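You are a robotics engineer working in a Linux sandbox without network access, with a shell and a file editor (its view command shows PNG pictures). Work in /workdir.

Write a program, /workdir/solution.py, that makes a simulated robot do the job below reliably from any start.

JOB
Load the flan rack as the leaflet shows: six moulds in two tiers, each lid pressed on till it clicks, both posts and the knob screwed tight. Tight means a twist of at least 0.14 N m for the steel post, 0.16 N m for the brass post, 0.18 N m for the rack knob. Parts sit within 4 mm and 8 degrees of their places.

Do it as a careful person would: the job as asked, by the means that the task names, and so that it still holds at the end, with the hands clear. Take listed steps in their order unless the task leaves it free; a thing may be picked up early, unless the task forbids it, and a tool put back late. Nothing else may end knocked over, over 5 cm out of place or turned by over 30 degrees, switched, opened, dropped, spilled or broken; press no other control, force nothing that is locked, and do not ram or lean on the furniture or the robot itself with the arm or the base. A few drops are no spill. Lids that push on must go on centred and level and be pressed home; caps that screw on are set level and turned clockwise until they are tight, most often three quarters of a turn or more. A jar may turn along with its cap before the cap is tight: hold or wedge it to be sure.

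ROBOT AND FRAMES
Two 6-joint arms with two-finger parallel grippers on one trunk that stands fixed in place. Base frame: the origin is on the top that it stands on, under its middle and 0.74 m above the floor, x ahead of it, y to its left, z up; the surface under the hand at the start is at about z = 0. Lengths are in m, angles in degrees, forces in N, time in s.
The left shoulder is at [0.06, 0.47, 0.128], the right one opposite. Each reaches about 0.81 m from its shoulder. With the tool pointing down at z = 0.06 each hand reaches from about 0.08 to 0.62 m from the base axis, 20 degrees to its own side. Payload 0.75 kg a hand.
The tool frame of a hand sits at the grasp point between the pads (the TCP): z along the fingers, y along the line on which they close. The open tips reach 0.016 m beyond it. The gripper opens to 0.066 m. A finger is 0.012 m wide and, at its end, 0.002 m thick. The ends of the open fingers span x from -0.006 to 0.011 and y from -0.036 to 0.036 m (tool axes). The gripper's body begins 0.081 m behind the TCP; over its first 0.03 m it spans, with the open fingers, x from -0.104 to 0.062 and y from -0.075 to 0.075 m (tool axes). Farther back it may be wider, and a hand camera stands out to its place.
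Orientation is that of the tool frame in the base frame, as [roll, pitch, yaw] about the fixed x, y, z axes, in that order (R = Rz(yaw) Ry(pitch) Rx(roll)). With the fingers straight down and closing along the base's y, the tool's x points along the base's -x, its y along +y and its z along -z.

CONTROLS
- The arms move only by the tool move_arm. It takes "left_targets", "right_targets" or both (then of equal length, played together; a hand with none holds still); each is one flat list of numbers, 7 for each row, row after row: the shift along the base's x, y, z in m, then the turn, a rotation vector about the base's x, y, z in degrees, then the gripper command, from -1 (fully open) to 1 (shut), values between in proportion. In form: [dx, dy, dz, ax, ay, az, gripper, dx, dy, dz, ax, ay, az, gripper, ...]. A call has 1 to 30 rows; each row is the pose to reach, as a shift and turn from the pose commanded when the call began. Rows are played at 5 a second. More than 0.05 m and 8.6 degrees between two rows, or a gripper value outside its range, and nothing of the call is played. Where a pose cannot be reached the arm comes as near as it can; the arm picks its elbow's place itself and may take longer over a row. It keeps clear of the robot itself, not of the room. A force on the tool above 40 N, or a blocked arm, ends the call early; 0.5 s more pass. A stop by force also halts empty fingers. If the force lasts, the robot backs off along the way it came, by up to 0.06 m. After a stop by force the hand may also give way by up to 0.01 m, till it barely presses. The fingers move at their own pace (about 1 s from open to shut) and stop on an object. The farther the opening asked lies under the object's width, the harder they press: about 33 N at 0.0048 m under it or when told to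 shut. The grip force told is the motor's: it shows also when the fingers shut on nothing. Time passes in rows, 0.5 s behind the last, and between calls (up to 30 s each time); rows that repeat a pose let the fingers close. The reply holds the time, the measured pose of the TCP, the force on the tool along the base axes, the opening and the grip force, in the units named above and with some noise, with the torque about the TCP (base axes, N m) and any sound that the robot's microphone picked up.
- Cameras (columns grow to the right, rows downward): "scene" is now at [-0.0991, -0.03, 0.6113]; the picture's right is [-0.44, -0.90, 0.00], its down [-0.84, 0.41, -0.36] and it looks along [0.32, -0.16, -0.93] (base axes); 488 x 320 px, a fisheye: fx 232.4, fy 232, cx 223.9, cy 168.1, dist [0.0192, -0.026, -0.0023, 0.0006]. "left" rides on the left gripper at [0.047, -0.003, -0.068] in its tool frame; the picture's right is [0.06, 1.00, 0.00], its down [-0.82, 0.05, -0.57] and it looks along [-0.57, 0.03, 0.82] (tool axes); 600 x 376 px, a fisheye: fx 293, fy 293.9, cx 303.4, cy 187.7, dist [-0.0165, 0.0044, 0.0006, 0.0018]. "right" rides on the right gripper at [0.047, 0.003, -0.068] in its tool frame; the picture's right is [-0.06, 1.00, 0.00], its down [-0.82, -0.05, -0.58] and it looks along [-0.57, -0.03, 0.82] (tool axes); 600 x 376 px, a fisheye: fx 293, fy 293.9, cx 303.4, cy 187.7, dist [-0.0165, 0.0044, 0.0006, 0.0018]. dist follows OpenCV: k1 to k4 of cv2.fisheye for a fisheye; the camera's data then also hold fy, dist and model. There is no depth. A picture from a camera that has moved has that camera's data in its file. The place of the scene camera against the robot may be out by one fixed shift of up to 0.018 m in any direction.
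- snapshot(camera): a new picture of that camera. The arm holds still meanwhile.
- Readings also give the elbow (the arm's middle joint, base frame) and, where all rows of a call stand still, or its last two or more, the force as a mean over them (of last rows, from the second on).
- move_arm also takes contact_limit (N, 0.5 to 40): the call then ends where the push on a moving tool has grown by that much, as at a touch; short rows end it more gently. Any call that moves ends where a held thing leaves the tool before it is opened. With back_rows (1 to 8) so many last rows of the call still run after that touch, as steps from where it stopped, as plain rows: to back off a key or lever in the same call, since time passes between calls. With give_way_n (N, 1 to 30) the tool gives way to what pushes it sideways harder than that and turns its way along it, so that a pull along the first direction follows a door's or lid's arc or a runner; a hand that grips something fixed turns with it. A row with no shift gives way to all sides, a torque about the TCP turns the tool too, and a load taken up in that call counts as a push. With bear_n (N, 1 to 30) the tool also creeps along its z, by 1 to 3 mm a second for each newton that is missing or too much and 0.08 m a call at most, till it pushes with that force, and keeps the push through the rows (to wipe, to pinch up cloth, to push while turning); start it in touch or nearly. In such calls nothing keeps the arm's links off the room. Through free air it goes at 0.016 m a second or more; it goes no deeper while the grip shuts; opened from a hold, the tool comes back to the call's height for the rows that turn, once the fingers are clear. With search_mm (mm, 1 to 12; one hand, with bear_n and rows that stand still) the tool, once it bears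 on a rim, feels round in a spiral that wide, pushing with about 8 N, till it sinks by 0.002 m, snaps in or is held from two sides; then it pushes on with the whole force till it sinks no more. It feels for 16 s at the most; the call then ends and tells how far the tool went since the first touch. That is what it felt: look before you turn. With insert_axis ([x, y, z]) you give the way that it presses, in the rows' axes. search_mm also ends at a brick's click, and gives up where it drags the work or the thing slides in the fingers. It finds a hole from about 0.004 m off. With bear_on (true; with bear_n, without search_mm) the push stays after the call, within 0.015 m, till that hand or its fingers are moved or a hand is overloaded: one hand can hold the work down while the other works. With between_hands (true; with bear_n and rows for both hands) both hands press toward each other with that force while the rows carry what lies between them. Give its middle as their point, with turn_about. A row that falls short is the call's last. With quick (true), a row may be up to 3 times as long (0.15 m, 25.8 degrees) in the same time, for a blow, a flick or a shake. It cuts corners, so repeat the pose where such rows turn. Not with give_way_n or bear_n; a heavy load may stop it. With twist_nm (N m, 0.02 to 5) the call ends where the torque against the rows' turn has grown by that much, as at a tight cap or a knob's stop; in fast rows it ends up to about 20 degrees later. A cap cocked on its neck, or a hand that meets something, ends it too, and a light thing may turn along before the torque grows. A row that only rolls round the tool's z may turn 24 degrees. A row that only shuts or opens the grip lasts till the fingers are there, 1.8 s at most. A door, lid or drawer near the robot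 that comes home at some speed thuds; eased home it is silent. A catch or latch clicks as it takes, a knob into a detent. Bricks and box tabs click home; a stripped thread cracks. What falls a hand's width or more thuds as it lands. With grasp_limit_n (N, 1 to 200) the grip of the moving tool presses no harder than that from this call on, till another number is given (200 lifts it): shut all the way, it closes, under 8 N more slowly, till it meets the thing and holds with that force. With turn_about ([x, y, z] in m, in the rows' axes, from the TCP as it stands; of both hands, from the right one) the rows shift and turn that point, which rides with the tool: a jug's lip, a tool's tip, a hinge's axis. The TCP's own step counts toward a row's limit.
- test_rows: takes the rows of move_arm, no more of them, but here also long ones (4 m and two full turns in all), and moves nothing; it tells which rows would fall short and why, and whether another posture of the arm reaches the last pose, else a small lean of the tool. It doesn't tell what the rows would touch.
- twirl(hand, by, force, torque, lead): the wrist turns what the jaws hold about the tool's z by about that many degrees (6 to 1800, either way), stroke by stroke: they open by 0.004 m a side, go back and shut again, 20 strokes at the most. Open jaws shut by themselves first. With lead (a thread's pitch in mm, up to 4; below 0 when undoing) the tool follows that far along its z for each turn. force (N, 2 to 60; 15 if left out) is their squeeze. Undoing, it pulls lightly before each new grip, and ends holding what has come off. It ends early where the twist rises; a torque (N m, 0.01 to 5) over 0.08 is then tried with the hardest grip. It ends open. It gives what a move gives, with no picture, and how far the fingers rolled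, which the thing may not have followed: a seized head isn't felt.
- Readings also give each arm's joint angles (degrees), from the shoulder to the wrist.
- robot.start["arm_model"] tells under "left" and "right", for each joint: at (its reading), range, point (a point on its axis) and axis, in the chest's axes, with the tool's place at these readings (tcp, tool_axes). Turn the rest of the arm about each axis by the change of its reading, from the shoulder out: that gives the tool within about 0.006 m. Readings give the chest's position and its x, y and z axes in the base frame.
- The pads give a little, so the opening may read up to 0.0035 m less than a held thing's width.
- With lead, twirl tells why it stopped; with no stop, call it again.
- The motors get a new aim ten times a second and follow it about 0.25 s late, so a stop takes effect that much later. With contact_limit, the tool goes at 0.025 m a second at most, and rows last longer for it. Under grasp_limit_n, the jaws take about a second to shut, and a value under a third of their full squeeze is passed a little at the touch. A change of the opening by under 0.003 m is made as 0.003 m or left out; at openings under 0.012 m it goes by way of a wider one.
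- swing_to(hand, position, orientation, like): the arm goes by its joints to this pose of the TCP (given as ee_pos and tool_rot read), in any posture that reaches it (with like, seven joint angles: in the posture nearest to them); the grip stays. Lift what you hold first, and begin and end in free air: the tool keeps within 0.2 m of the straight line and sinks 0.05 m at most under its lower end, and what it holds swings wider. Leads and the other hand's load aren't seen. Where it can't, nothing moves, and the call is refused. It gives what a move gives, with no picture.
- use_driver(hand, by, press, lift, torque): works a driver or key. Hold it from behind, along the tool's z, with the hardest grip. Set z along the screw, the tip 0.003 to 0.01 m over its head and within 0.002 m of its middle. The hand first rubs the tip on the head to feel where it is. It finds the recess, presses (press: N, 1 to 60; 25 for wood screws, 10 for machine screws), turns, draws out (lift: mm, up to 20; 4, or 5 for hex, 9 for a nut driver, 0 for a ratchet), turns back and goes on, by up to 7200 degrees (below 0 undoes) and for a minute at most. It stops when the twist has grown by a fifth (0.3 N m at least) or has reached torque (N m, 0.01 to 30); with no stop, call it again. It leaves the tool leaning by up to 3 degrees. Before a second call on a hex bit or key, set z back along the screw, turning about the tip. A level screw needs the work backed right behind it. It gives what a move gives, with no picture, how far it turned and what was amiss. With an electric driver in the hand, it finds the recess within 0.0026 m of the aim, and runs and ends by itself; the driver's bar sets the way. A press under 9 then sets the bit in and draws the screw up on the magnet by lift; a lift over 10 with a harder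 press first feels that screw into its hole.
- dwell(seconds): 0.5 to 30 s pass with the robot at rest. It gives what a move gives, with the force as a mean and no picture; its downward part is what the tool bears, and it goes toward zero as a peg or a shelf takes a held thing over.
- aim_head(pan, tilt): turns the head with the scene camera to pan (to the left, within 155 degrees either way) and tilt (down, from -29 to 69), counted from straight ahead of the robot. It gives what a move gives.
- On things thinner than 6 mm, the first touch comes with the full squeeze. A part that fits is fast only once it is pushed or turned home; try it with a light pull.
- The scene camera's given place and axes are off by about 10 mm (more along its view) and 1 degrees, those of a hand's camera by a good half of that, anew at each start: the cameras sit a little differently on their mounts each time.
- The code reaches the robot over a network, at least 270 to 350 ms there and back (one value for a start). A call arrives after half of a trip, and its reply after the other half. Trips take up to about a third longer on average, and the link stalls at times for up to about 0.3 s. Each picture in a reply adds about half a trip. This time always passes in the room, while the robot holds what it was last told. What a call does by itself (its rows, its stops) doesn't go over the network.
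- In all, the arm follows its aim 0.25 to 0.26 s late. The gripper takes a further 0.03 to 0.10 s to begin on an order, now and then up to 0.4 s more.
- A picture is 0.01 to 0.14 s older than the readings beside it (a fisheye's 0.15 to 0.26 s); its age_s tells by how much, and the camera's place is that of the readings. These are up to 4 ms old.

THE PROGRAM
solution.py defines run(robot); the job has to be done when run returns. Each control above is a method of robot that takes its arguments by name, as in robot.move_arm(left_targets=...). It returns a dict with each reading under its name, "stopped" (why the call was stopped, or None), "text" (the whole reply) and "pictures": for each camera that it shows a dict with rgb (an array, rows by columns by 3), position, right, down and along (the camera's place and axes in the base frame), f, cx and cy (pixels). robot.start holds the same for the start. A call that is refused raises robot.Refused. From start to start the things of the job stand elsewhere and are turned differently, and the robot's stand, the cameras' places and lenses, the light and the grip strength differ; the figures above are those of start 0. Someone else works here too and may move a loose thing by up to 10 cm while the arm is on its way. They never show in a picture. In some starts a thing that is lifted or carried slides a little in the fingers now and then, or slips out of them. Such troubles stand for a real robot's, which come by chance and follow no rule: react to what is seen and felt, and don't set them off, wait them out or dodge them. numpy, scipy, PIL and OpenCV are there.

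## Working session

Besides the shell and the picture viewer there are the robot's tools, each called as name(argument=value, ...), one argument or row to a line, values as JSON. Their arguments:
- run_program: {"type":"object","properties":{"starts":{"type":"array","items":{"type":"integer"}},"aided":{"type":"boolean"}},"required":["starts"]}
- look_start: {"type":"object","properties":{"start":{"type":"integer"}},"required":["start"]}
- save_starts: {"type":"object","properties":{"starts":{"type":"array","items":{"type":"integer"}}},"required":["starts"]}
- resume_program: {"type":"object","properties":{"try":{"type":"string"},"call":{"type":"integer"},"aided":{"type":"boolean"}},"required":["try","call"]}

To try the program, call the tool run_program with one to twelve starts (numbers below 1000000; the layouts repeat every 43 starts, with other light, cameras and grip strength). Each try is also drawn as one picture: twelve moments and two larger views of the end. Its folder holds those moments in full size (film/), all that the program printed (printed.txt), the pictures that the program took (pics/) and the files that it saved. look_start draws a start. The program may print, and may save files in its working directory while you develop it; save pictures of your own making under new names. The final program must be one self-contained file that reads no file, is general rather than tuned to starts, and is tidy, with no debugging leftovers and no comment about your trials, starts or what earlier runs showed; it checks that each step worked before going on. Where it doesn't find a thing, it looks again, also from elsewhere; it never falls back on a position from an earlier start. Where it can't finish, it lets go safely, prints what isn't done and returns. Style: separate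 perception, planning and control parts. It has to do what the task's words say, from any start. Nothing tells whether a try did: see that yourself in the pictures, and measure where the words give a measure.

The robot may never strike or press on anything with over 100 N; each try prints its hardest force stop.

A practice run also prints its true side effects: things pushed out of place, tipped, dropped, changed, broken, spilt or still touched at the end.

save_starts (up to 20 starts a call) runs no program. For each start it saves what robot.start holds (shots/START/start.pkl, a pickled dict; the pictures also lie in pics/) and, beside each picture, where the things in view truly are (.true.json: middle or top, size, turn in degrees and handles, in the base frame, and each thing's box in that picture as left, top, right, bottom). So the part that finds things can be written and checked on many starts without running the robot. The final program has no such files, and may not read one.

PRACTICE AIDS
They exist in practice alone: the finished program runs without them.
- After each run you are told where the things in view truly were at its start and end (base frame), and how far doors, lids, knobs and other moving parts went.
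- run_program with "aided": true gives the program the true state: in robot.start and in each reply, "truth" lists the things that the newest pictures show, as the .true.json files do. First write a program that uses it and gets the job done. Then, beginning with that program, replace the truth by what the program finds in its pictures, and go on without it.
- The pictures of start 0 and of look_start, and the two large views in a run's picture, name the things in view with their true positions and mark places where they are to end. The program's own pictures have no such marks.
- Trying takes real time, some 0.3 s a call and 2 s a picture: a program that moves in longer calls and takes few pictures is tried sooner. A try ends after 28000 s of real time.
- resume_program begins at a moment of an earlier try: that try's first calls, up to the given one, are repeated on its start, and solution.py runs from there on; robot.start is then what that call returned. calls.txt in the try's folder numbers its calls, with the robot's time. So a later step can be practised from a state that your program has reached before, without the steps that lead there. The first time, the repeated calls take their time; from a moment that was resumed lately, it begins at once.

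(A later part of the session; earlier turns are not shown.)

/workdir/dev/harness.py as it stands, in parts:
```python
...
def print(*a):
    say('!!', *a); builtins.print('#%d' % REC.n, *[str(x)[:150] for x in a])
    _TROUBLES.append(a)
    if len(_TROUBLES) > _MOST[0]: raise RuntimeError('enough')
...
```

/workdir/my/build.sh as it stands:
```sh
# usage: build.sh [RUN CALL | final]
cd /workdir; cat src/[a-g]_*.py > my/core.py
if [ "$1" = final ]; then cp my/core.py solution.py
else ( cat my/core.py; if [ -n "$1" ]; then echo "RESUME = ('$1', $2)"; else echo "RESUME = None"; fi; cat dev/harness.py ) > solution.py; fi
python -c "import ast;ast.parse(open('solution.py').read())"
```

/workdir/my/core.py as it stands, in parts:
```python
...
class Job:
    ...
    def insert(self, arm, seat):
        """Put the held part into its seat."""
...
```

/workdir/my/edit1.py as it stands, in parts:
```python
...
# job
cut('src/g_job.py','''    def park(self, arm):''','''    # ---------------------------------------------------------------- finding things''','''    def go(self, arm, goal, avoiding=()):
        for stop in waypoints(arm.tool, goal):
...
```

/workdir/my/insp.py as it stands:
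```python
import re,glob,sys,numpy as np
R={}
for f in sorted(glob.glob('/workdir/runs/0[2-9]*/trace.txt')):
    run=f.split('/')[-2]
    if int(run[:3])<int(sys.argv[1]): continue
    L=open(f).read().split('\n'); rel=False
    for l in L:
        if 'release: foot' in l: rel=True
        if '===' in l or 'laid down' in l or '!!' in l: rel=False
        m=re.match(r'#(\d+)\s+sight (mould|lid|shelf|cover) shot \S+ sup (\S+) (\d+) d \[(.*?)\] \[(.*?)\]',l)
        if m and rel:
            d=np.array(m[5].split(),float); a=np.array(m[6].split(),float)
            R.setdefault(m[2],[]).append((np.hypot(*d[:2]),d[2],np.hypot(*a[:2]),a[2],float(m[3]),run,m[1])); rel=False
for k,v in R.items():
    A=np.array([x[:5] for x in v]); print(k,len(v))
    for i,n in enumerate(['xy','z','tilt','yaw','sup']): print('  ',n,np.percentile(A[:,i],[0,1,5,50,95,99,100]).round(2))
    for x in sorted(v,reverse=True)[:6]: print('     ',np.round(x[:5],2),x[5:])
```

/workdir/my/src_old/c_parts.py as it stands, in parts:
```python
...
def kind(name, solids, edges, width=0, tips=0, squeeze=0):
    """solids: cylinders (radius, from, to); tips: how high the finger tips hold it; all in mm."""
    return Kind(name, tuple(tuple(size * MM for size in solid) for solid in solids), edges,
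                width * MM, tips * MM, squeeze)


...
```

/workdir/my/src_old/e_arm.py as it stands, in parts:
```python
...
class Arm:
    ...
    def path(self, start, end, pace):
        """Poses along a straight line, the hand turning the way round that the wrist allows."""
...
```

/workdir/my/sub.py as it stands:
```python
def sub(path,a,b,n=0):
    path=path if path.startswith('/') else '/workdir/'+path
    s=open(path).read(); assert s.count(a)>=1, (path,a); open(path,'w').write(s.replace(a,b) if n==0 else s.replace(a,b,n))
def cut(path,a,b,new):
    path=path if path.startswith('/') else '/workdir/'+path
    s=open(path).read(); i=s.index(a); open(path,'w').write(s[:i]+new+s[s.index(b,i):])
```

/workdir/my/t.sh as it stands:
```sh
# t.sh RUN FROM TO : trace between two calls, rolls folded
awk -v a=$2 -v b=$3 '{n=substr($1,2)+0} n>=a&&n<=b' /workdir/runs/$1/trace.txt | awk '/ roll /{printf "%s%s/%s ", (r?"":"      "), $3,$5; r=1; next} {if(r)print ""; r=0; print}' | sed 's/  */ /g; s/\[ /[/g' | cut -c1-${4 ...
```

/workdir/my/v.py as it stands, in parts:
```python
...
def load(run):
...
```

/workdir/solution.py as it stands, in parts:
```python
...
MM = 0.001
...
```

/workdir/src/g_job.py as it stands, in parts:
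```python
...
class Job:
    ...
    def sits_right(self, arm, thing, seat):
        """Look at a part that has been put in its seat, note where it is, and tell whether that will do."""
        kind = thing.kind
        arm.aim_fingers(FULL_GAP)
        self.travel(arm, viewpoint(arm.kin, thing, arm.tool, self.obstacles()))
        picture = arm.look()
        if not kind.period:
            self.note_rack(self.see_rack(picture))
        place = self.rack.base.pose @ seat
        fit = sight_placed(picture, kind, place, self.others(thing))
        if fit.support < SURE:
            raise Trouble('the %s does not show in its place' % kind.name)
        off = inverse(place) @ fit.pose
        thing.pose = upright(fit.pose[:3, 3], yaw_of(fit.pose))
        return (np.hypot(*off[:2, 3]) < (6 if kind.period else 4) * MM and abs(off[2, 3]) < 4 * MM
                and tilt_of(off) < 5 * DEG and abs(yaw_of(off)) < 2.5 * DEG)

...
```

run_program(
  starts=[131,20,21,22,23,24],
  aided=true,
)

```text
start 131: the program ran to its end; ended at 1717 s after 1052 calls; force stops 0; side effects: none; picture: runs/039_start131/film.png
truly, at the start (base frame, m): flan rack base middle [0.293, -0.055, 0.013], turned 89.0 degrees; flan mould middle [0.097, 0.264, 0.021], turned 36.0 degrees; flan mould middle [0.24, 0.281, 0.027], turned -19.0 degrees; flan mould middle [0.233, 0.16, 0.027], turned -90.0 degrees; flan mould middle [0.298, 0.083, 0.027], turned 108.0 degrees; flan mould middle [0.384, 0.1, 0.027], turned -90.0 degrees; flan mould middle [0.468, 0.1, 0.027], turned -90.0 degrees; rack shelf middle [0.406, 0.282, 0.013], turned -90.0 degrees; rack cover middle [0.406, -0.422, 0.013], turned -90.0 degrees; mould lid middle [0.264, -0.469, 0.017], turned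 174.0 degrees; mould lid middle [0.233, -0.39, 0.017], turned -90.0 degrees; mould lid middle [0.156, -0.209, 0.011], turned 178.0 degrees; mould lid middle [0.298, -0.24, 0.017], turned -90.0 degrees; mould lid middle [0.384, -0.24, 0.017], turned -90.0 degrees; mould lid middle [0.468, -0.24, 0.017], turned -90.0 degrees; steel post middle [0.312, 0.168, 0.052], turned -90.0 degrees
truly, at the end (base frame, m): flan rack base middle [0.293, -0.055, 0.013], turned 89.0 degrees; flan mould middle [0.349, -0.055, 0.106], turned -4.0 degrees; flan mould middle [0.264, -0.007, 0.106], turned -39.0 degrees; flan mould middle [0.349, -0.057, 0.035], turned -94.0 degrees; flan mould middle [0.264, -0.103, 0.035], turned 97.0 degrees; flan mould middle [0.265, -0.007, 0.035], turned -112.0 degrees; flan mould middle [0.265, -0.104, 0.106], turned -179.0 degrees; rack shelf middle [0.293, -0.055, 0.089], turned -150.0 degrees; rack cover middle [0.294, -0.056, 0.16], turned -33.0 degrees; mould lid middle [0.264, -0.007, 0.132], turned -118.0 degrees; mould lid middle [0.265, -0.007, 0.062], turned -52.0 degrees; mould lid middle [0.349, -0.057, 0.062], turned 166.0 degrees; mould lid middle [0.349, -0.055, 0.132], turned -82.0 degrees; mould lid middle [0.264, -0.103, 0.062], turned -62.0 degrees; mould lid middle [0.265, -0.104, 0.132], turned -32.0 degrees; rack knob middle [0.293, -0.055, 0.181], turned -66.0 degrees
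#1052 The rack is loaded.

start 20: the program ran to its end; ended at 1808 s after 1077 calls; force stops 0; side effects: none; picture: runs/039_start20/film.png
truly, at the start (base frame, m): flan rack base middle [0.301, -0.076, 0.013], turned -89.0 degrees; flan mould middle [0.247, 0.343, 0.027], turned 119.0 degrees; flan mould middle [0.246, 0.204, 0.027], turned -13.0 degrees; flan mould middle [0.124, 0.263, 0.021], turned -62.0 degrees; flan mould middle [0.298, 0.1, 0.027], turned -90.0 degrees; flan mould middle [0.384, 0.1, 0.027], turned -90.0 degrees; flan mould middle [0.468, 0.1, 0.027], turned -90.0 degrees; rack shelf middle [0.406, 0.282, 0.013], turned -90.0 degrees; rack cover middle [0.406, -0.422, 0.013], turned -90.0 degrees; mould lid middle [0.249, -0.49, 0.017], turned -77.0 degrees; mould lid middle [0.233, -0.39, 0.017], turned -90.0 degrees; mould lid middle [0.233, -0.3, 0.017], turned -90.0 degrees; mould lid middle [0.298, -0.24, 0.017], turned -90.0 degrees; mould lid middle [0.384, -0.24, 0.017], turned -90.0 degrees; mould lid middle [0.468, -0.24, 0.017], turned -90.0 degrees; steel post middle [0.312, 0.168, 0.052], turned -90.0 degrees
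truly, at the end (base frame, m): flan rack base middle [0.301, -0.076, 0.013], turned -89.0 degrees; flan mould middle [0.245, -0.078, 0.106], turned 92.0 degrees; flan mould middle [0.33, -0.124, 0.106], turned -33.0 degrees; flan mould middle [0.245, -0.077, 0.035], turned -99.0 degrees; flan mould middle [0.33, -0.123, 0.035], turned -146.0 degrees; flan mould middle [0.328, -0.028, 0.106], turned -128.0 degrees; rack shelf middle [0.301, -0.077, 0.089], turned -89.0 degrees; rack cover middle [0.3, -0.076, 0.16], turned -60.0 degrees; mould lid middle [0.33, -0.123, 0.062], turned -118.0 degrees; mould lid middle [0.33, -0.124, 0.132], turned -10.0 degrees; mould lid middle [0.245, -0.077, 0.062], turned -68.0 degrees; mould lid middle [0.245, -0.078, 0.132], turned -30.0 degrees; steel post middle [0.301, -0.076, 0.06], turned -73.0 degrees; brass post middle [0.301, -0.076, 0.136], turned -99.0 degrees; rack knob middle [0.301, -0.076, 0.181], turned -72.0 degrees; lid tray middle [0.348, -0.36, 0.006], turned -90.0 degrees
#1077 The rack is loaded.

start 21: the program ran to its end; ended at 1815 s after 1087 calls; force stops 0; side effects: none; picture: runs/039_start21/film.png
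truly, at the start (base frame, m): flan rack base middle [0.326, -0.123, 0.013], turned -84.0 degrees; flan mould middle [0.233, 0.29, 0.027], turned -90.0 degrees; flan mould middle [0.251, 0.153, 0.027], turned 84.0 degrees; flan mould middle [0.154, 0.149, 0.021], turned 42.0 degrees; flan mould middle [0.255, 0.048, 0.027], turned -9.0 degrees; flan mould middle [0.33, 0.043, 0.027], turned -100.0 degrees; flan mould middle [0.429, 0.032, 0.027], turned -106.0 degrees; rack shelf middle [0.406, 0.232, 0.013], turned -90.0 degrees; rack cover middle [0.408, -0.48, 0.013], turned -84.0 degrees; mould lid middle [0.233, -0.53, 0.017], turned -90.0 degrees; mould lid middle [0.233, -0.44, 0.017], turned -90.0 degrees; mould lid middle [0.233, -0.35, 0.017], turned -90.0 degrees; mould lid middle [0.298, -0.29, 0.017], turned -90.0 degrees; mould lid middle [0.384, -0.29, 0.017], turned -90.0 degrees; mould lid middle [0.468, -0.29, 0.017], turned -90.0 degrees; steel post middle [0.312, 0.118, 0.052], turned -90.0 degrees
truly, at the end (base frame, m): flan rack base middle [0.326, -0.122, 0.013], turned -84.0 degrees; flan mould middle [0.348, -0.071, 0.106], turned 179.0 degrees; flan mould middle [0.271, -0.128, 0.035], turned 30.0 degrees; flan mould middle [0.361, -0.167, 0.106], turned 40.0 degrees; flan mould middle [0.358, -0.168, 0.035], turned -4.0 degrees; flan mould middle [0.349, -0.072, 0.035], turned -105.0 degrees; flan mould middle [0.271, -0.13, 0.106], turned -98.0 degrees; rack shelf middle [0.326, -0.123, 0.089], turned -82.0 degrees; rack cover middle [0.327, -0.123, 0.16], turned -23.0 degrees; mould lid middle [0.271, -0.13, 0.132], turned 14.0 degrees; mould lid middle [0.361, -0.167, 0.132], turned -47.0 degrees; mould lid middle [0.349, -0.072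, 0.062], turned -63.0 degrees; mould lid middle [0.271, -0.128, 0.062], turned -64.0 degrees; rack knob middle [0.326, -0.122, 0.181], turned -64.0 degrees; lid tray middle [0.348, -0.41, 0.006], turned -90.0 degrees; yellow t-shirt middle [0.391, 0.468, 0.037], its own corners (two of the hem, then the upper outer ends) [[0.388, 0.472, 0.029], [0.397, 0.463, 0.006], [0.413, 0.537, 0.006], [0.402, 0.388, 0.026]], the middle of its top edge [0.453, 0.472, 0.01], 21% lying open
#1087 The rack is loaded.

start 22: the program ran to its end; ended at 1883 s after 1102 calls; force stops 0; side effects: none; picture: runs/039_start22/film.png
truly, at the start (base frame, m): flan rack base middle [0.283, -0.073, 0.013], turned -100.0 degrees; flan mould middle [0.07, 0.217, 0.021], turned 107.0 degrees; flan mould middle [0.243, 0.246, 0.027], turned -125.0 degrees; flan mould middle [0.233, 0.16, 0.027], turned -90.0 degrees; flan mould middle [0.259, 0.083, 0.027], turned -90.0 degrees; flan mould middle [0.372, 0.093, 0.027], turned -176.0 degrees; flan mould middle [0.468, 0.1, 0.027], turned -90.0 degrees; rack shelf middle [0.406, 0.282, 0.013], turned -90.0 degrees; rack cover middle [0.406, -0.422, 0.013], turned -90.0 degrees; mould lid middle [0.233, -0.48, 0.017], turned -90.0 degrees; mould lid middle [0.233, -0.39, 0.017], turned -90.0 degrees; mould lid middle [0.1, -0.281, 0.011], turned -77.0 degrees; mould lid middle [0.298, -0.24, 0.017], turned -90.0 degrees; mould lid middle [0.384, -0.24, 0.017], turned -90.0 degrees; mould lid middle [0.468, -0.24, 0.017], turned -90.0 degrees; steel post middle [0.312, 0.168, 0.052], turned -90.0 degrees
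truly, at the end (base frame, m): flan rack base middle [0.282, -0.074, 0.013], turned -100.0 degrees; flan mould middle [0.302, -0.128, 0.106], turned 116.0 degrees; flan mould middle [0.319, -0.032, 0.106], turned -120.0 degrees; flan mould middle [0.301, -0.126, 0.035], turned -111.0 degrees; flan mould middle [0.228, -0.064, 0.035], turned 166.0 degrees; flan mould middle [0.228, -0.066, 0.106], turned -120.0 degrees; rack shelf middle [0.283, -0.075, 0.089], turned -100.0 degrees; rack cover middle [0.283, -0.074, 0.16], turned -43.0 degrees; mould lid middle [0.319, -0.032, 0.132], turned -60.0 degrees; mould lid middle [0.301, -0.126, 0.062], turned -83.0 degrees; mould lid middle [0.302, -0.128, 0.132], turned -153.0 degrees; mould lid middle [0.228, -0.064, 0.062], turned -61.0 degrees; mould lid middle [0.228, -0.066, 0.132], turned -48.0 degrees; brass post middle [0.282, -0.074, 0.136], turned -69.0 degrees; rack knob middle [0.282, -0.074, 0.181], turned -73.0 degrees; lid tray middle [0.348, -0.36, 0.006], turned -90.0 degrees
#1102 The rack is loaded.

start 23: the program ran to its end; ended at 1775 s after 1098 calls; force stops 0; side effects: none; picture: runs/039_start23/film.png
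truly, at the start (base frame, m): flan rack base middle [0.313, -0.076, 0.013], turned -85.0 degrees; flan mould middle [0.233, 0.34, 0.027], turned -90.0 degrees; flan mould middle [0.233, 0.25, 0.027], turned -90.0 degrees; flan mould middle [0.233, 0.16, 0.027], turned -90.0 degrees; flan mould middle [0.259, 0.086, 0.027], turned -87.0 degrees; flan mould middle [0.384, 0.13, 0.027], turned 119.0 degrees; flan mould middle [0.468, 0.1, 0.027], turned -90.0 degrees; rack shelf middle [0.406, 0.282, 0.013], turned -90.0 degrees; rack cover middle [0.406, -0.422, 0.013], turned -90.0 degrees; mould lid middle [0.233, -0.48, 0.017], turned -90.0 degrees; mould lid middle [0.271, -0.39, 0.017], turned -176.0 degrees; mould lid middle [0.154, -0.192, 0.011], turned 109.0 degrees; mould lid middle [0.298, -0.24, 0.017], turned -90.0 degrees; mould lid middle [0.384, -0.24, 0.017], turned -90.0 degrees; mould lid middle [0.468, -0.24, 0.017], turned -90.0 degrees; steel post middle [0.312, 0.168, 0.052], turned -90.0 degrees
truly, at the end (base frame, m): flan rack base middle [0.219, -0.06, 0.013], turned -83.0 degrees; flan mould middle [0.242, -0.009, 0.106], turned -132.0 degrees; flan mould middle [0.253, -0.106, 0.106], turned -94.0 degrees; flan mould middle [0.253, -0.105, 0.035], turned -129.0 degrees; flan mould middle [0.163, -0.067, 0.106], turned 36.0 degrees; flan mould middle [0.164, -0.067, 0.035], turned -130.0 degrees; rack shelf middle [0.22, -0.061, 0.089], turned -83.0 degrees; rack cover middle [0.219, -0.059, 0.16], turned -27.0 degrees; mould lid middle [0.164, -0.067, 0.062], turned -22.0 degrees; mould lid middle [0.253, -0.105, 0.062], turned 86.0 degrees; mould lid middle [0.253, -0.106, 0.132], turned -44.0 degrees; mould lid middle [0.242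, -0.009, 0.132], turned -53.0 degrees; mould lid middle [0.163, -0.067, 0.132], turned -44.0 degrees; brass post middle [0.219, -0.06, 0.136], turned -65.0 degrees; rack knob middle [0.219, -0.06, 0.181], turned -70.0 degrees; lid tray middle [0.348, -0.36, 0.006], turned -90.0 degrees
#68 Trouble: the rack is not where it was seen.
#1098 The rack is loaded.

start 24: the program ran to its end; ended at 1806 s after 1080 calls; force stops 0; side effects: none; picture: runs/039_start24/film.png
truly, at the start (base frame, m): flan rack base middle [0.304, -0.056, 0.013], turned -177.0 degrees; flan mould middle [0.233, 0.34, 0.027], turned -90.0 degrees; flan mould middle [0.233, 0.25, 0.027], turned -90.0 degrees; flan mould middle [0.116, 0.23, 0.021], turned 156.0 degrees; flan mould middle [0.298, 0.1, 0.027], turned -90.0 degrees; flan mould middle [0.375, 0.141, 0.027], turned 179.0 degrees; flan mould middle [0.468, 0.1, 0.027], turned -90.0 degrees; rack shelf middle [0.406, 0.282, 0.013], turned -90.0 degrees; rack cover middle [0.406, -0.422, 0.013], turned -90.0 degrees; mould lid middle [0.227, -0.485, 0.017], turned 70.0 degrees; mould lid middle [0.233, -0.39, 0.017], turned -90.0 degrees; mould lid middle [0.097, -0.23, 0.011], turned 169.0 degrees; mould lid middle [0.298, -0.24, 0.017], turned -90.0 degrees; mould lid middle [0.384, -0.24, 0.017], turned -90.0 degrees; mould lid middle [0.468, -0.24, 0.017], turned -90.0 degrees; steel post middle [0.312, 0.168, 0.052], turned -90.0 degrees
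truly, at the end (base frame, m): flan rack base middle [0.305, -0.057, 0.013], turned -177.0 degrees; flan mould middle [0.302, -0.001, 0.035], turned -122.0 degrees; flan mould middle [0.355, -0.083, 0.035], turned -147.0 degrees; flan mould middle [0.257, -0.087, 0.035], turned -98.0 degrees; flan mould middle [0.258, -0.089, 0.106], turned -177.0 degrees; rack shelf middle [0.305, -0.058, 0.089], turned -177.0 degrees; rack cover middle [0.305, -0.058, 0.16], turned -58.0 degrees; mould lid middle [0.302, -0.002, 0.132], turned 161.0 degrees; mould lid middle [0.302, -0.001, 0.062], turned -49.0 degrees; mould lid middle [0.354, -0.083, 0.132], turned -108.0 degrees; mould lid middle [0.257, -0.087, 0.062], turned -77.0 degrees; mould lid middle [0.258, -0.089, 0.132], turned -68.0 degrees; steel post middle [0.305, -0.057, 0.06], turned -40.0 degrees; brass post middle [0.305, -0.057, 0.136], turned -67.0 degrees; rack knob middle [0.305, -0.057, 0.181], turned -70.0 degrees; lid tray middle [0.348, -0.36, 0.006], turned -90.0 degrees
#1080 The rack is loaded.
```

```bash
cd /workdir && cat my/tight.py | head -30; for r in runs/039_*; do echo $r; grep -c "pressed" $r/trace.txt; grep "wound" $r/trace.txt | awk '{printf "%s ", $3}'; echo; grep "!!" $r/trace.txt; tail -1 $r/trace.txt; done; python my/insp.py 39; ls runs/039_start23; cat runs/039_start23/printed.txt | head -20
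```

```text
import sys,re,glob; sys.path.insert(0,'/workdir/my')
from v import load
for pre in sys.argv[1:]:
  for d in sorted(glob.glob('/workdir/runs/%s*'%pre)):
    run=d.split('/')[-1]; L,C=load(run); print(run)
    lines=open(d+'/trace.txt').read().split('\n'); name=None; seq=[]
    def yaw(n,what):
        for k in range(n,0,-1):
            for t in (C.get(k,{}).get('r') or {}).get('truth',[]):
                if t['name']==what: return t['yaw']
    def nextyaw(n,what):
        for k in range(n,max(C)+1):
            for t in (C.get(k,{}).get('r') or {}).get('truth',[]):
                if t['name']==what: return t['yaw']
    for l in lines:
        m=re.search(r'=== .* tighten the (\w+)',l)
        if m: name=m[1]
        m=re.match(r'#(\d+) +regrip h (\S+) N (\S+)',l)
        if m: n0=int(m[1]); seq=[]; N=m[3]
        m=re.match(r'#(\d+) +roll (\d+) twist (\S+)',l)
        if m: seq.append((int(m[2]),float(m[3])))
        m=re.match(r'#(\d+) +wound (.*) idle (\S+)',l)
        if m and m[2] not in('[]','0.00'):
            n=int(m[1]); idle=float(m[3]); k=next((i for i,s in enumerate(seq) if s[1]-idle>.07),0)
            dy=lambda w:(lambda a,b:'?' if a is None or b is None else '%.0f'%((b-a+180)%360-180))(yaw(n0,w),nextyaw(n,w))
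            print('  %-5s N%s'%(name,N[:2]),' '.join('%d/%.0f'%(a,(b-idle)*100) for a,b in seq[max(k-1,0):][-9:]),'| steel',dy('steel post') if name!='steel' else '','shelf',dy('rack shelf'),'cover',dy('rack cover'),'base',dy('flan rack base'))
runs/039_start131
6
0.00 0.00 0.00 24.94 27.86 0.00 0.00 0.00 3.53 21.92 0.00 0.00 0.00 0.00 0.00 0.00 22.77 
#1052 !! The rack is loaded.
#1052 end t 1717 cpu 72
runs/039_start20
6
0.00 0.00 0.00 22.61 25.48 0.00 0.00 0.00 0.00 23.17 0.00 0.00 0.00 0.00 0.00 0.00 23.71 
#1077 !! The rack is loaded.
#1077 end t 1808 cpu 84
runs/039_start21
6
0.00 0.00 0.00 21.64 27.57 0.00 0.00 0.00 25.15 0.00 0.00 0.00 0.00 0.00 0.00 22.09 
#1087 !! The rack is loaded.
#1087 end t 1814 cpu 73
runs/039_start22
6
0.00 0.00 0.00 20.69 24.74 0.00 0.00 0.00 10.80 21.12 0.00 0.00 0.00 0.00 0.00 3.72 23.82 
#1102 !! The rack is loaded.
#1102 end t 1883 cpu 72
runs/039_start23
6
0.00 0.00 0.00 0.00 22.91 23.98 0.00 0.00 0.00 11.54 23.00 0.00 0.00 0.00 0.00 0.00 0.00 23.77 
#68 !! Trouble: the rack is not where it was seen.
#1098 !! The rack is loaded.
#1098 end t 1775 cpu 102
runs/039_start24
6
0.00 0.00 0.00 21.02 19.70 0.00 0.00 0.00 15.70 21.21 0.00 0.00 0.00 0.00 0.00 0.00 22.25 
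#1080 !! The rack is loaded.
#1080 end t 1806 cpu 83
mould 36
   xy [0.1  0.11 0.2  0.72 1.63 3.18 3.94]
   z [-0.7  -0.6  -0.4   0.65  1.62  1.7   1.7 ]
   tilt [0.   0.   0.08 0.17 0.36 0.39 0.41]
   yaw [ 0.  0.  0.  0.  0. -0.  0.]
   sup [0.56 0.56 0.58 0.75 0.86 0.88 0.88]
      [ 3.94  1.5   0.14 -0.    0.57] ('039_start131', '97')
      [ 1.77 -0.7   0.3   0.    0.58] ('039_start20', '729')
      [1.58 0.4  0.1  0.   0.75] ('039_start20', '110')
      [1.41 1.6  0.1  0.   0.75] ('039_start21', '182')
      [ 1.39  0.    0.22 -0.    0.6 ] ('039_start21', '134')
      [ 1.28  0.8   0.22 -0.    0.82] ('039_start24', '115')
lid 36
   xy [0.45 0.47 0.5  0.96 1.75 1.93 1.97]
   z [-2.8  -2.62 -2.22 -1.    0.12  0.2   0.2 ]
   tilt [0.14 0.17 0.22 0.79 1.45 2.22 2.6 ]
   yaw [ 0.  0.  0.  0.  0. -0.  0.]
   sup [0.61 0.62 0.66 0.76 0.86 0.93 0.95]
      [ 1.97 -1.2   1.4   0.    0.83] ('039_start22', '768')
      [ 1.84 -1.8   1.32  0.    0.76] ('039_start22', '793')
      [ 1.72 -1.4   0.67  0.    0.77] ('039_start24', '803')
      [ 1.56 -1.7   0.4   0.    0.75] ('039_start131', '230')
      [ 1.52 -0.4   0.42 -0.    0.76] ('039_start22', '839')
      [ 1.48 -2.8   0.61  0.    0.83] ('039_start20', '243')
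shelf 6
   xy [0.36 0.39 0.52 1.06 1.51 1.6  1.63]
   z [-0.5  -0.48 -0.4   0.3   0.92  1.07  1.1 ]
   tilt [0.   0.01 0.02 0.18 0.3  0.3  0.3 ]
   yaw [-0.3  -0.29 -0.25  0.05  1.55  1.91  2.  ]
   sup [0.63 0.64 0.66 0.8  0.86 0.86 0.86]
      [ 1.63  0.4   0.3  -0.1   0.79] ('039_start24', '475')
      [ 1.14 -0.1   0.3  -0.3   0.84] ('039_start20', '488')
      [ 1.12 -0.5   0.14 -0.1   0.73] ('039_start22', '480')
      [1.   0.3  0.1  0.2  0.82] ('039_start23', '489')
      [0.98 1.1  0.   2.   0.63] ('039_start21', '502')
      [0.36 0.3  0.22 0.2  0.86] ('039_start131', '431')
cover 6
   xy [0.63 0.66 0.78 1.45 2.37 2.42 2.43]
   z [-2.6  -2.55 -2.35 -1.6  -0.72 -0.54 -0.5 ]
   tilt [0.22 0.22 0.22 0.33 0.6  0.61 0.61]
   yaw [-0.4  -0.4  -0.4  -0.35  0.62  0.77  0.8 ]
   sup [0.63 0.63 0.64 0.69 0.76 0.78 0.78]
      [ 2.43 -2.6   0.58  0.8   0.65] ('039_start23', '874')
      [ 2.18 -1.4   0.22  0.1   0.78] ('039_start131', '845')
      [ 1.49 -1.6   0.61 -0.4   0.63] ('039_start22', '870')
      [ 1.42 -1.6   0.22 -0.4   0.68] ('039_start21', '878')
      [ 1.2  -1.6   0.36 -0.4   0.7 ] ('039_start24', '853')
      [ 0.63 -0.5   0.3  -0.3   0.7 ] ('039_start20', '874')
calls.txt
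film
film.png
log.pkl
pics
printed.txt
solution.py
state_110.pkl
state_136.pkl
state_157.pkl
state_179.pkl
state_209.pkl
state_236.pkl
state_263.pkl
state_291.pkl
state_462.pkl
state_489.pkl
state_512.pkl
state_635.pkl
state_65.pkl
state_654.pkl
state_677.pkl
state_705.pkl
state_733.pkl
state_757.pkl
state_781.pkl
state_808.pkl
state_874.pkl
state_900.pkl
trace.txt
#68 Trouble: the rack is not where it was seen.
#1098 The rack is loaded.
```

View /workdir/runs/039_start23/film.png

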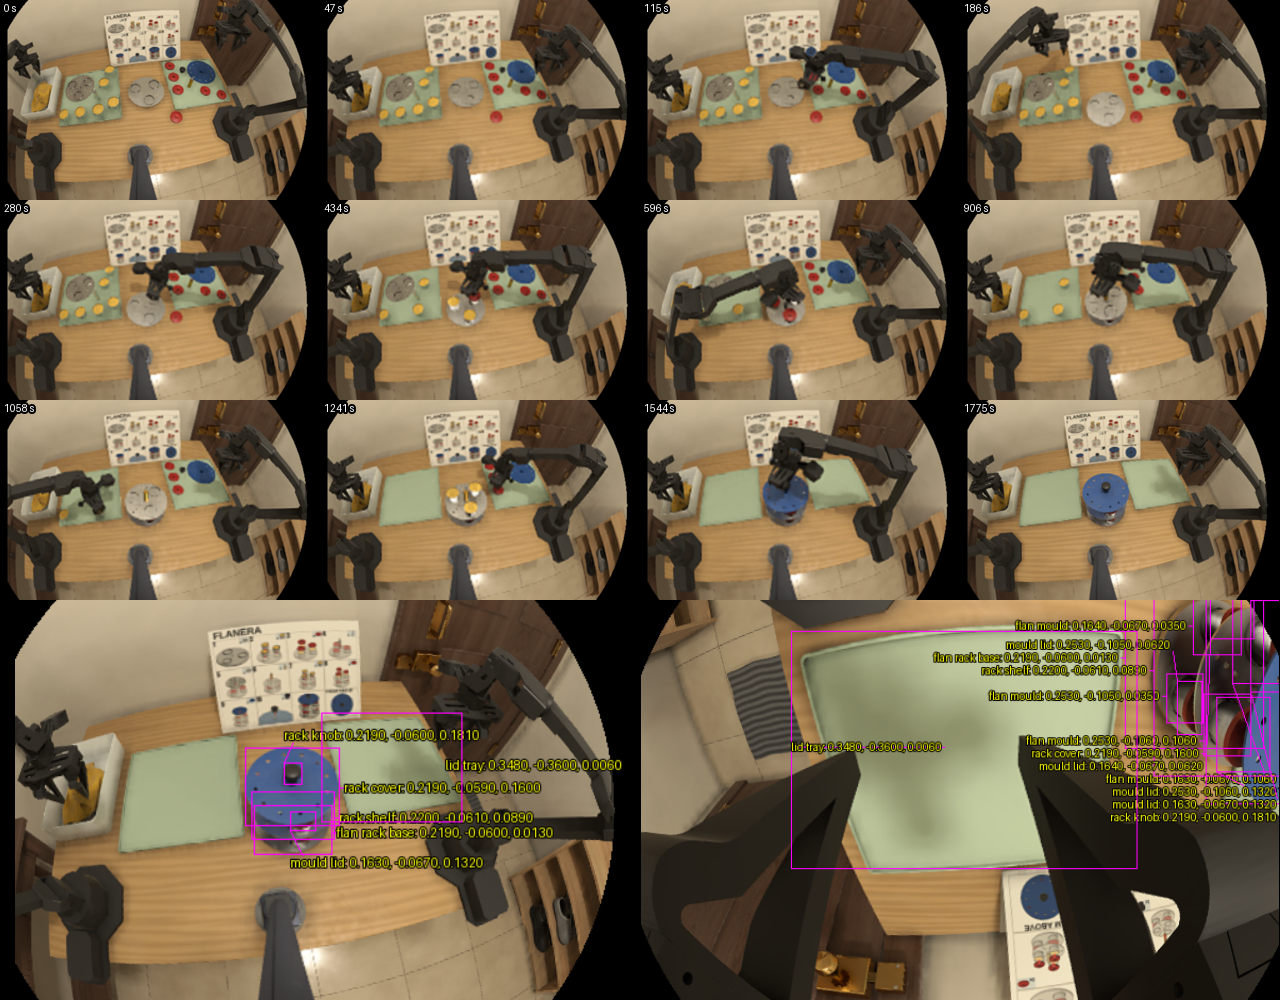

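```bash
cd /workdir && cat > /tmp/q.py <<'E'
import sys; sys.path.insert(0,'/workdir/my')
from v import load
L,C=load('039_start23'); last=None
for n in range(1,100):
    c=C.get(n); r=(c or {}).get('r') or {}
    for t in r.get('truth',[]):
        if t['name']=='flan rack base' and t['centre']!=last:
            print(n,c['name'],r['t'],t['centre'],t['yaw'],'R',r['right_ee_pos'],'L',r['left_ee_pos']); last=t['centre']
for n in range(60,70):
    c=C[n]; r=c['r']; print(n,c['name'],r['t'],'R',r['right_ee_pos'],r['right_contact_force'])
E
python /tmp/q.py; sh my/t.sh 039_start131 90 100 | grep -v "settle\| dip\|stock"; python my/v.py 039_start131 97,97b,97c 2 2
```

```text
1 swing_to 0.9 [0.313, -0.076, 0.013] -85.0 R [0.2624, -0.3692, 0.3201] L [0.3956, 0.4711, 0.2019]
67 move_arm 171.4 [0.219, -0.059, 0.013] -82.0 R [0.3449, -0.122, 0.0696] L [0.2219, 0.3705, 0.2412]
60 move_arm 132.8 R [0.2207, -0.371, 0.2437] [-0.7, 1.0, -2.7]
#92 lowered [-0.5 0.2 1.4] [] 
#92 release: foot [353.8 -59.9 13.7] tilt 0.7 q [61. 50.1 44.5 -0.7 76.3 -1. ] true [349. -57.] z 13.0 tilt 3 yaw -93.0 r 56.0 ang -1.0 dyaw -182.0 base [293. -55.] 89.0
#97 sight_rack rack shot 97 sup 0.84 103 d [-0.2 -0. 0.1] [0.4 0.4 -0.1]
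#97 sight mould shot 97 sup 0.57 41 d [-2.3 3.2 1.5] [0.1 0.1 -0. ]
#97 sight_seated_mould seated shot 97 sup 0.44 32 d [-1.6 2.6 0.1] [-0. -0. -0.]
#97 placed true [349. -56.] z 14.0 tilt 0 yaw -94.0 r 56.0 ang -0.0 dyaw -183.0 base [293. -55.] 89.0
#97 === t 225 cpu 33 put on a mould 16
#97 choose left mould at [390. 98. 6.] lean 0 yaw -50 cost 0 spot None seat [272.8 -8. 13.6]
#99 sight_rack rack shot 99 sup 0.72 189 d [-1.2 1.3 0.3] [-0.3 -0.6 1.6]
#99 preview seat shift [0. 0. 0.]Traceback (most recent call last):
  File "/tmp/q.py", line 10, in <module>
    c=C[n]; r=c['r']; print(n,c['name'],r['t'],'R',r['right_ee_pos'],r['right_contact_force'])
                                        ~^^^^^
KeyError: 't'
Traceback (most recent call last):
  File "/workdir/my/v.py", line 34, in <module>
    bare=n.endswith('b'); n=int(n.rstrip('b'))
                            ~~~^^^^^^^^^^^^^^^
ValueError: invalid literal for int() with base 10: '97c'
```

View /workdir/my/a.png

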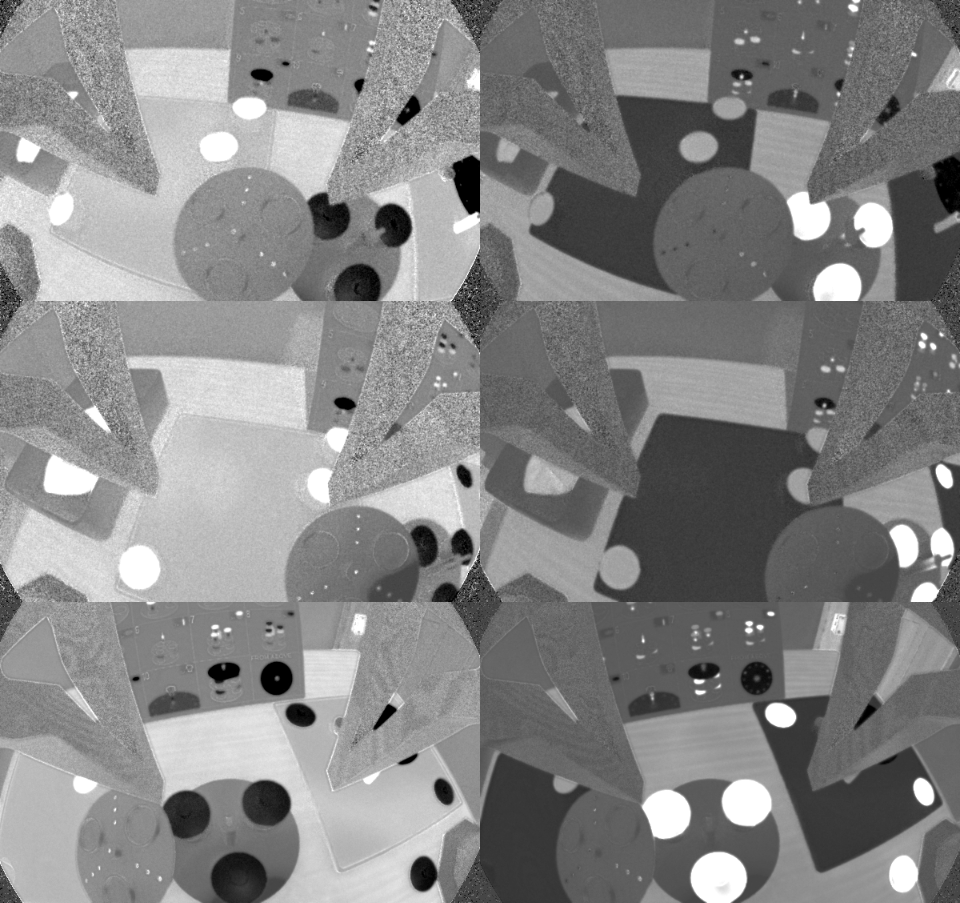

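```bash
cd /workdir && python my/v.py 039_start131 97,97b 1 2; cat > /tmp/q.py <<'E'
import sys; sys.path.insert(0,'/workdir/my')
from v import load
L,C=load('039_start23')
for n in range(62,70):
    c=C[n]; r=c['r']
    if 't' in r: print(n,c['name'],r['t'],'R',r['right_ee_pos'],r['right_contact_force'],[t['centre'] for t in r.get('truth',[]) if t['name']=='flan rack base'])
E
python /tmp/q.py
```

```text
62 move_arm 137.6 R [0.2209, -0.371, 0.2441] [1.0, 1.1, -0.7] [[0.313, -0.076, 0.013]]
64 move_arm 142.4 R [0.221, -0.3711, 0.2442] [-0.2, 0.8, -1.6] [[0.313, -0.076, 0.013]]
66 move_arm 167.2 R [0.2211, -0.3711, 0.2449] [0.6, 0.5, -0.8] [[0.313, -0.076, 0.013]]
67 move_arm 171.4 R [0.3449, -0.122, 0.0696] [-5.6, -6.8, -0.4] [[0.219, -0.059, 0.013]]
69 move_arm 176.1 R [0.2143, -0.3765, 0.2407] [-0.8, 0.8, -3.6] [[0.219, -0.059, 0.013]]
```

View /workdir/my/a.png

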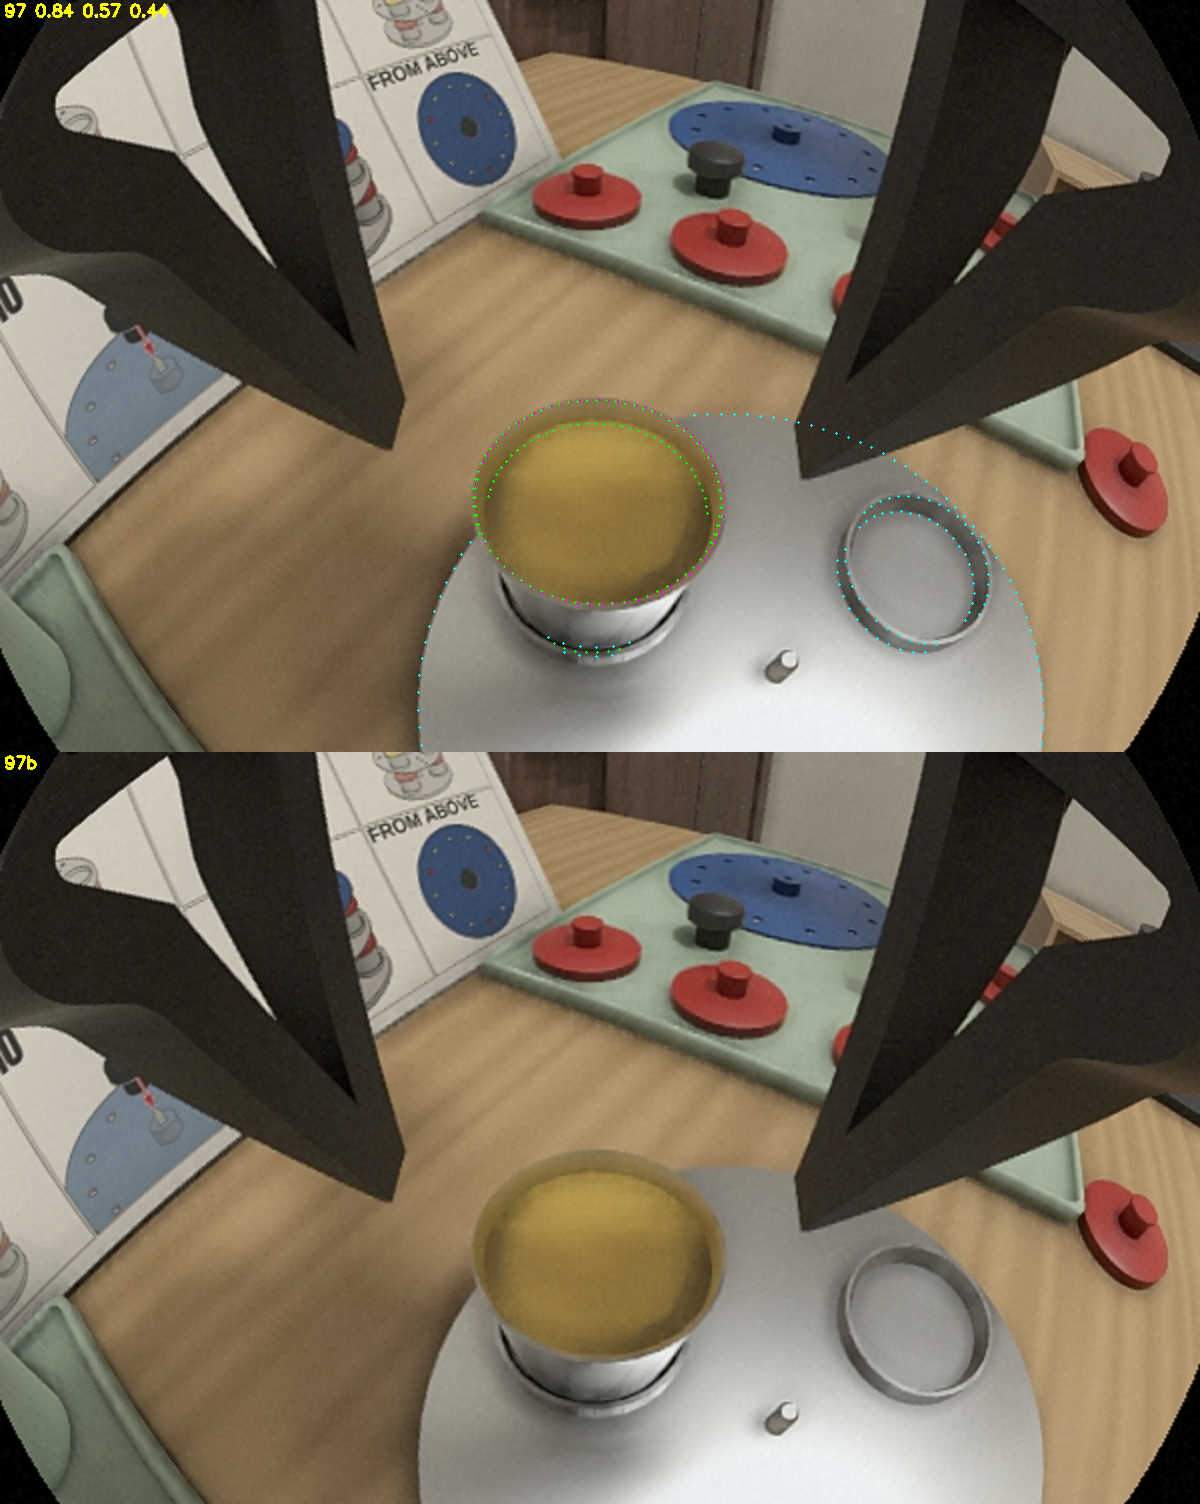

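```bash
cd /workdir && cat > /tmp/e.py <<'E'
import sys; sys.path.insert(0,'/workdir/my')
from sub import *
sub('src/g_job.py','''(6 if kind.period else 4) * MM and abs(off[2, 3]) < 4 * MM''','''(6 if kind.period else 5) * MM and abs(off[2, 3]) < 4 * MM''')
E
python /tmp/e.py && sh my/build.sh && grep -n "^RESUME\|_MOST = " solution.py; python my/tight.py 039 | cut -c1-170
```

```text
2439:RESUME = None
2470:_TROUBLES, _MOST = [], [9]
039_start131
  steel N40 20/4 20/25 3/24 | steel  shelf 0 cover 0 base 0
  steel N50 3/20 3/26 3/18 3/23 3/25 3/27 3/28 | steel  shelf 0 cover 0 base 0
  brass N40 20/-1 20/0 20/2 20/-1 20/1 20/-1 20/-4 20/3 3/7 | steel 0 shelf 0 cover 0 base 0
  brass N40 3/14 3/18 3/26 | steel 0 shelf -1 cover 0 base 0
  knob  N20 20/7 20/21 3/18 3/25 | steel 0 shelf 0 cover -9 base 0
039_start20
  steel N40 20/15 3/18 3/14 3/20 3/24 3/18 3/7 3/14 3/12 | steel  shelf 0 cover 0 base 0
  steel N50 3/20 3/26 3/19 3/12 3/13 3/10 3/16 3/17 3/24 | steel  shelf 0 cover 0 base 0
  brass N40 20/8 3/9 3/14 3/14 3/17 3/16 3/20 3/22 3/25 | steel 0 shelf -1 cover 0 base 0
  knob  N20 20/1 20/19 3/21 3/25 | steel 0 shelf 0 cover -8 base 0
039_start21
  steel N40 20/6 20/23 3/20 | steel  shelf 0 cover 0 base 0
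  steel N50 3/27 3/28 | steel  shelf 0 cover 0 base 0
  brass N40 20/-2 20/23 3/26 | steel -1 shelf -1 cover 0 base 0
  knob  N20 20/3 20/18 3/27 | steel 0 shelf 0 cover -4 base 0
039_start22
  steel N40 20/4 20/21 3/21 | steel  shelf 0 cover 0 base 0
  steel N50 3/23 3/12 3/17 3/19 3/25 3/25 3/23 3/18 3/13 | steel  shelf 0 cover 0 base 0
  brass N40 20/1 20/8 3/14 | steel -1 shelf 0 cover 0 base 0
  brass N50 3/20 3/23 | steel 0 shelf 0 cover 0 base 0
  knob  N20 20/3 20/0 20/0 20/3 20/3 20/-4 20/2 20/3 3/7 | steel 0 shelf -1 cover 0 base 0
  knob  N20 3/7 3/14 3/10 3/18 3/15 3/17 3/22 3/25 | steel 0 shelf 0 cover -9 base 0
039_start23
  steel N40 20/18 3/12 3/15 3/19 3/17 3/20 3/24 3/20 3/12 | steel  shelf 0 cover 0 base 0
  steel N50 3/22 3/21 3/9 3/19 3/20 3/26 3/23 3/18 3/15 | steel  shelf 0 cover 0 base 0
  brass N40 20/1 20/12 3/10 | steel 0 shelf 0 cover 0 base 0
  brass N50 3/17 3/22 3/24 | steel 0 shelf -1 cover 0 base 0
  knob  N20 20/0 20/13 3/19 3/19 3/23 3/25 | steel -1 shelf -2 cover -11 base 0
039_start24
  steel N40 3/3 20/18 3/19 3/17 3/23 3/18 3/13 3/13 3/17 | steel  shelf 0 cover 0 base 0
  steel N50 3/19 3/21 3/17 3/8 3/13 3/19 3/16 3/1 3/6 | steel  shelf 0 cover 0 base 0
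  brass N40 20/0 20/18 3/13 | steel 0 shelf 0 cover 0 base 0
  brass N50 3/20 3/22 | steel 0 shelf 0 cover 0 base 0
  knob  N20 20/-1 20/21 3/20 3/25 | steel 0 shelf 0 cover -7 base 0
```

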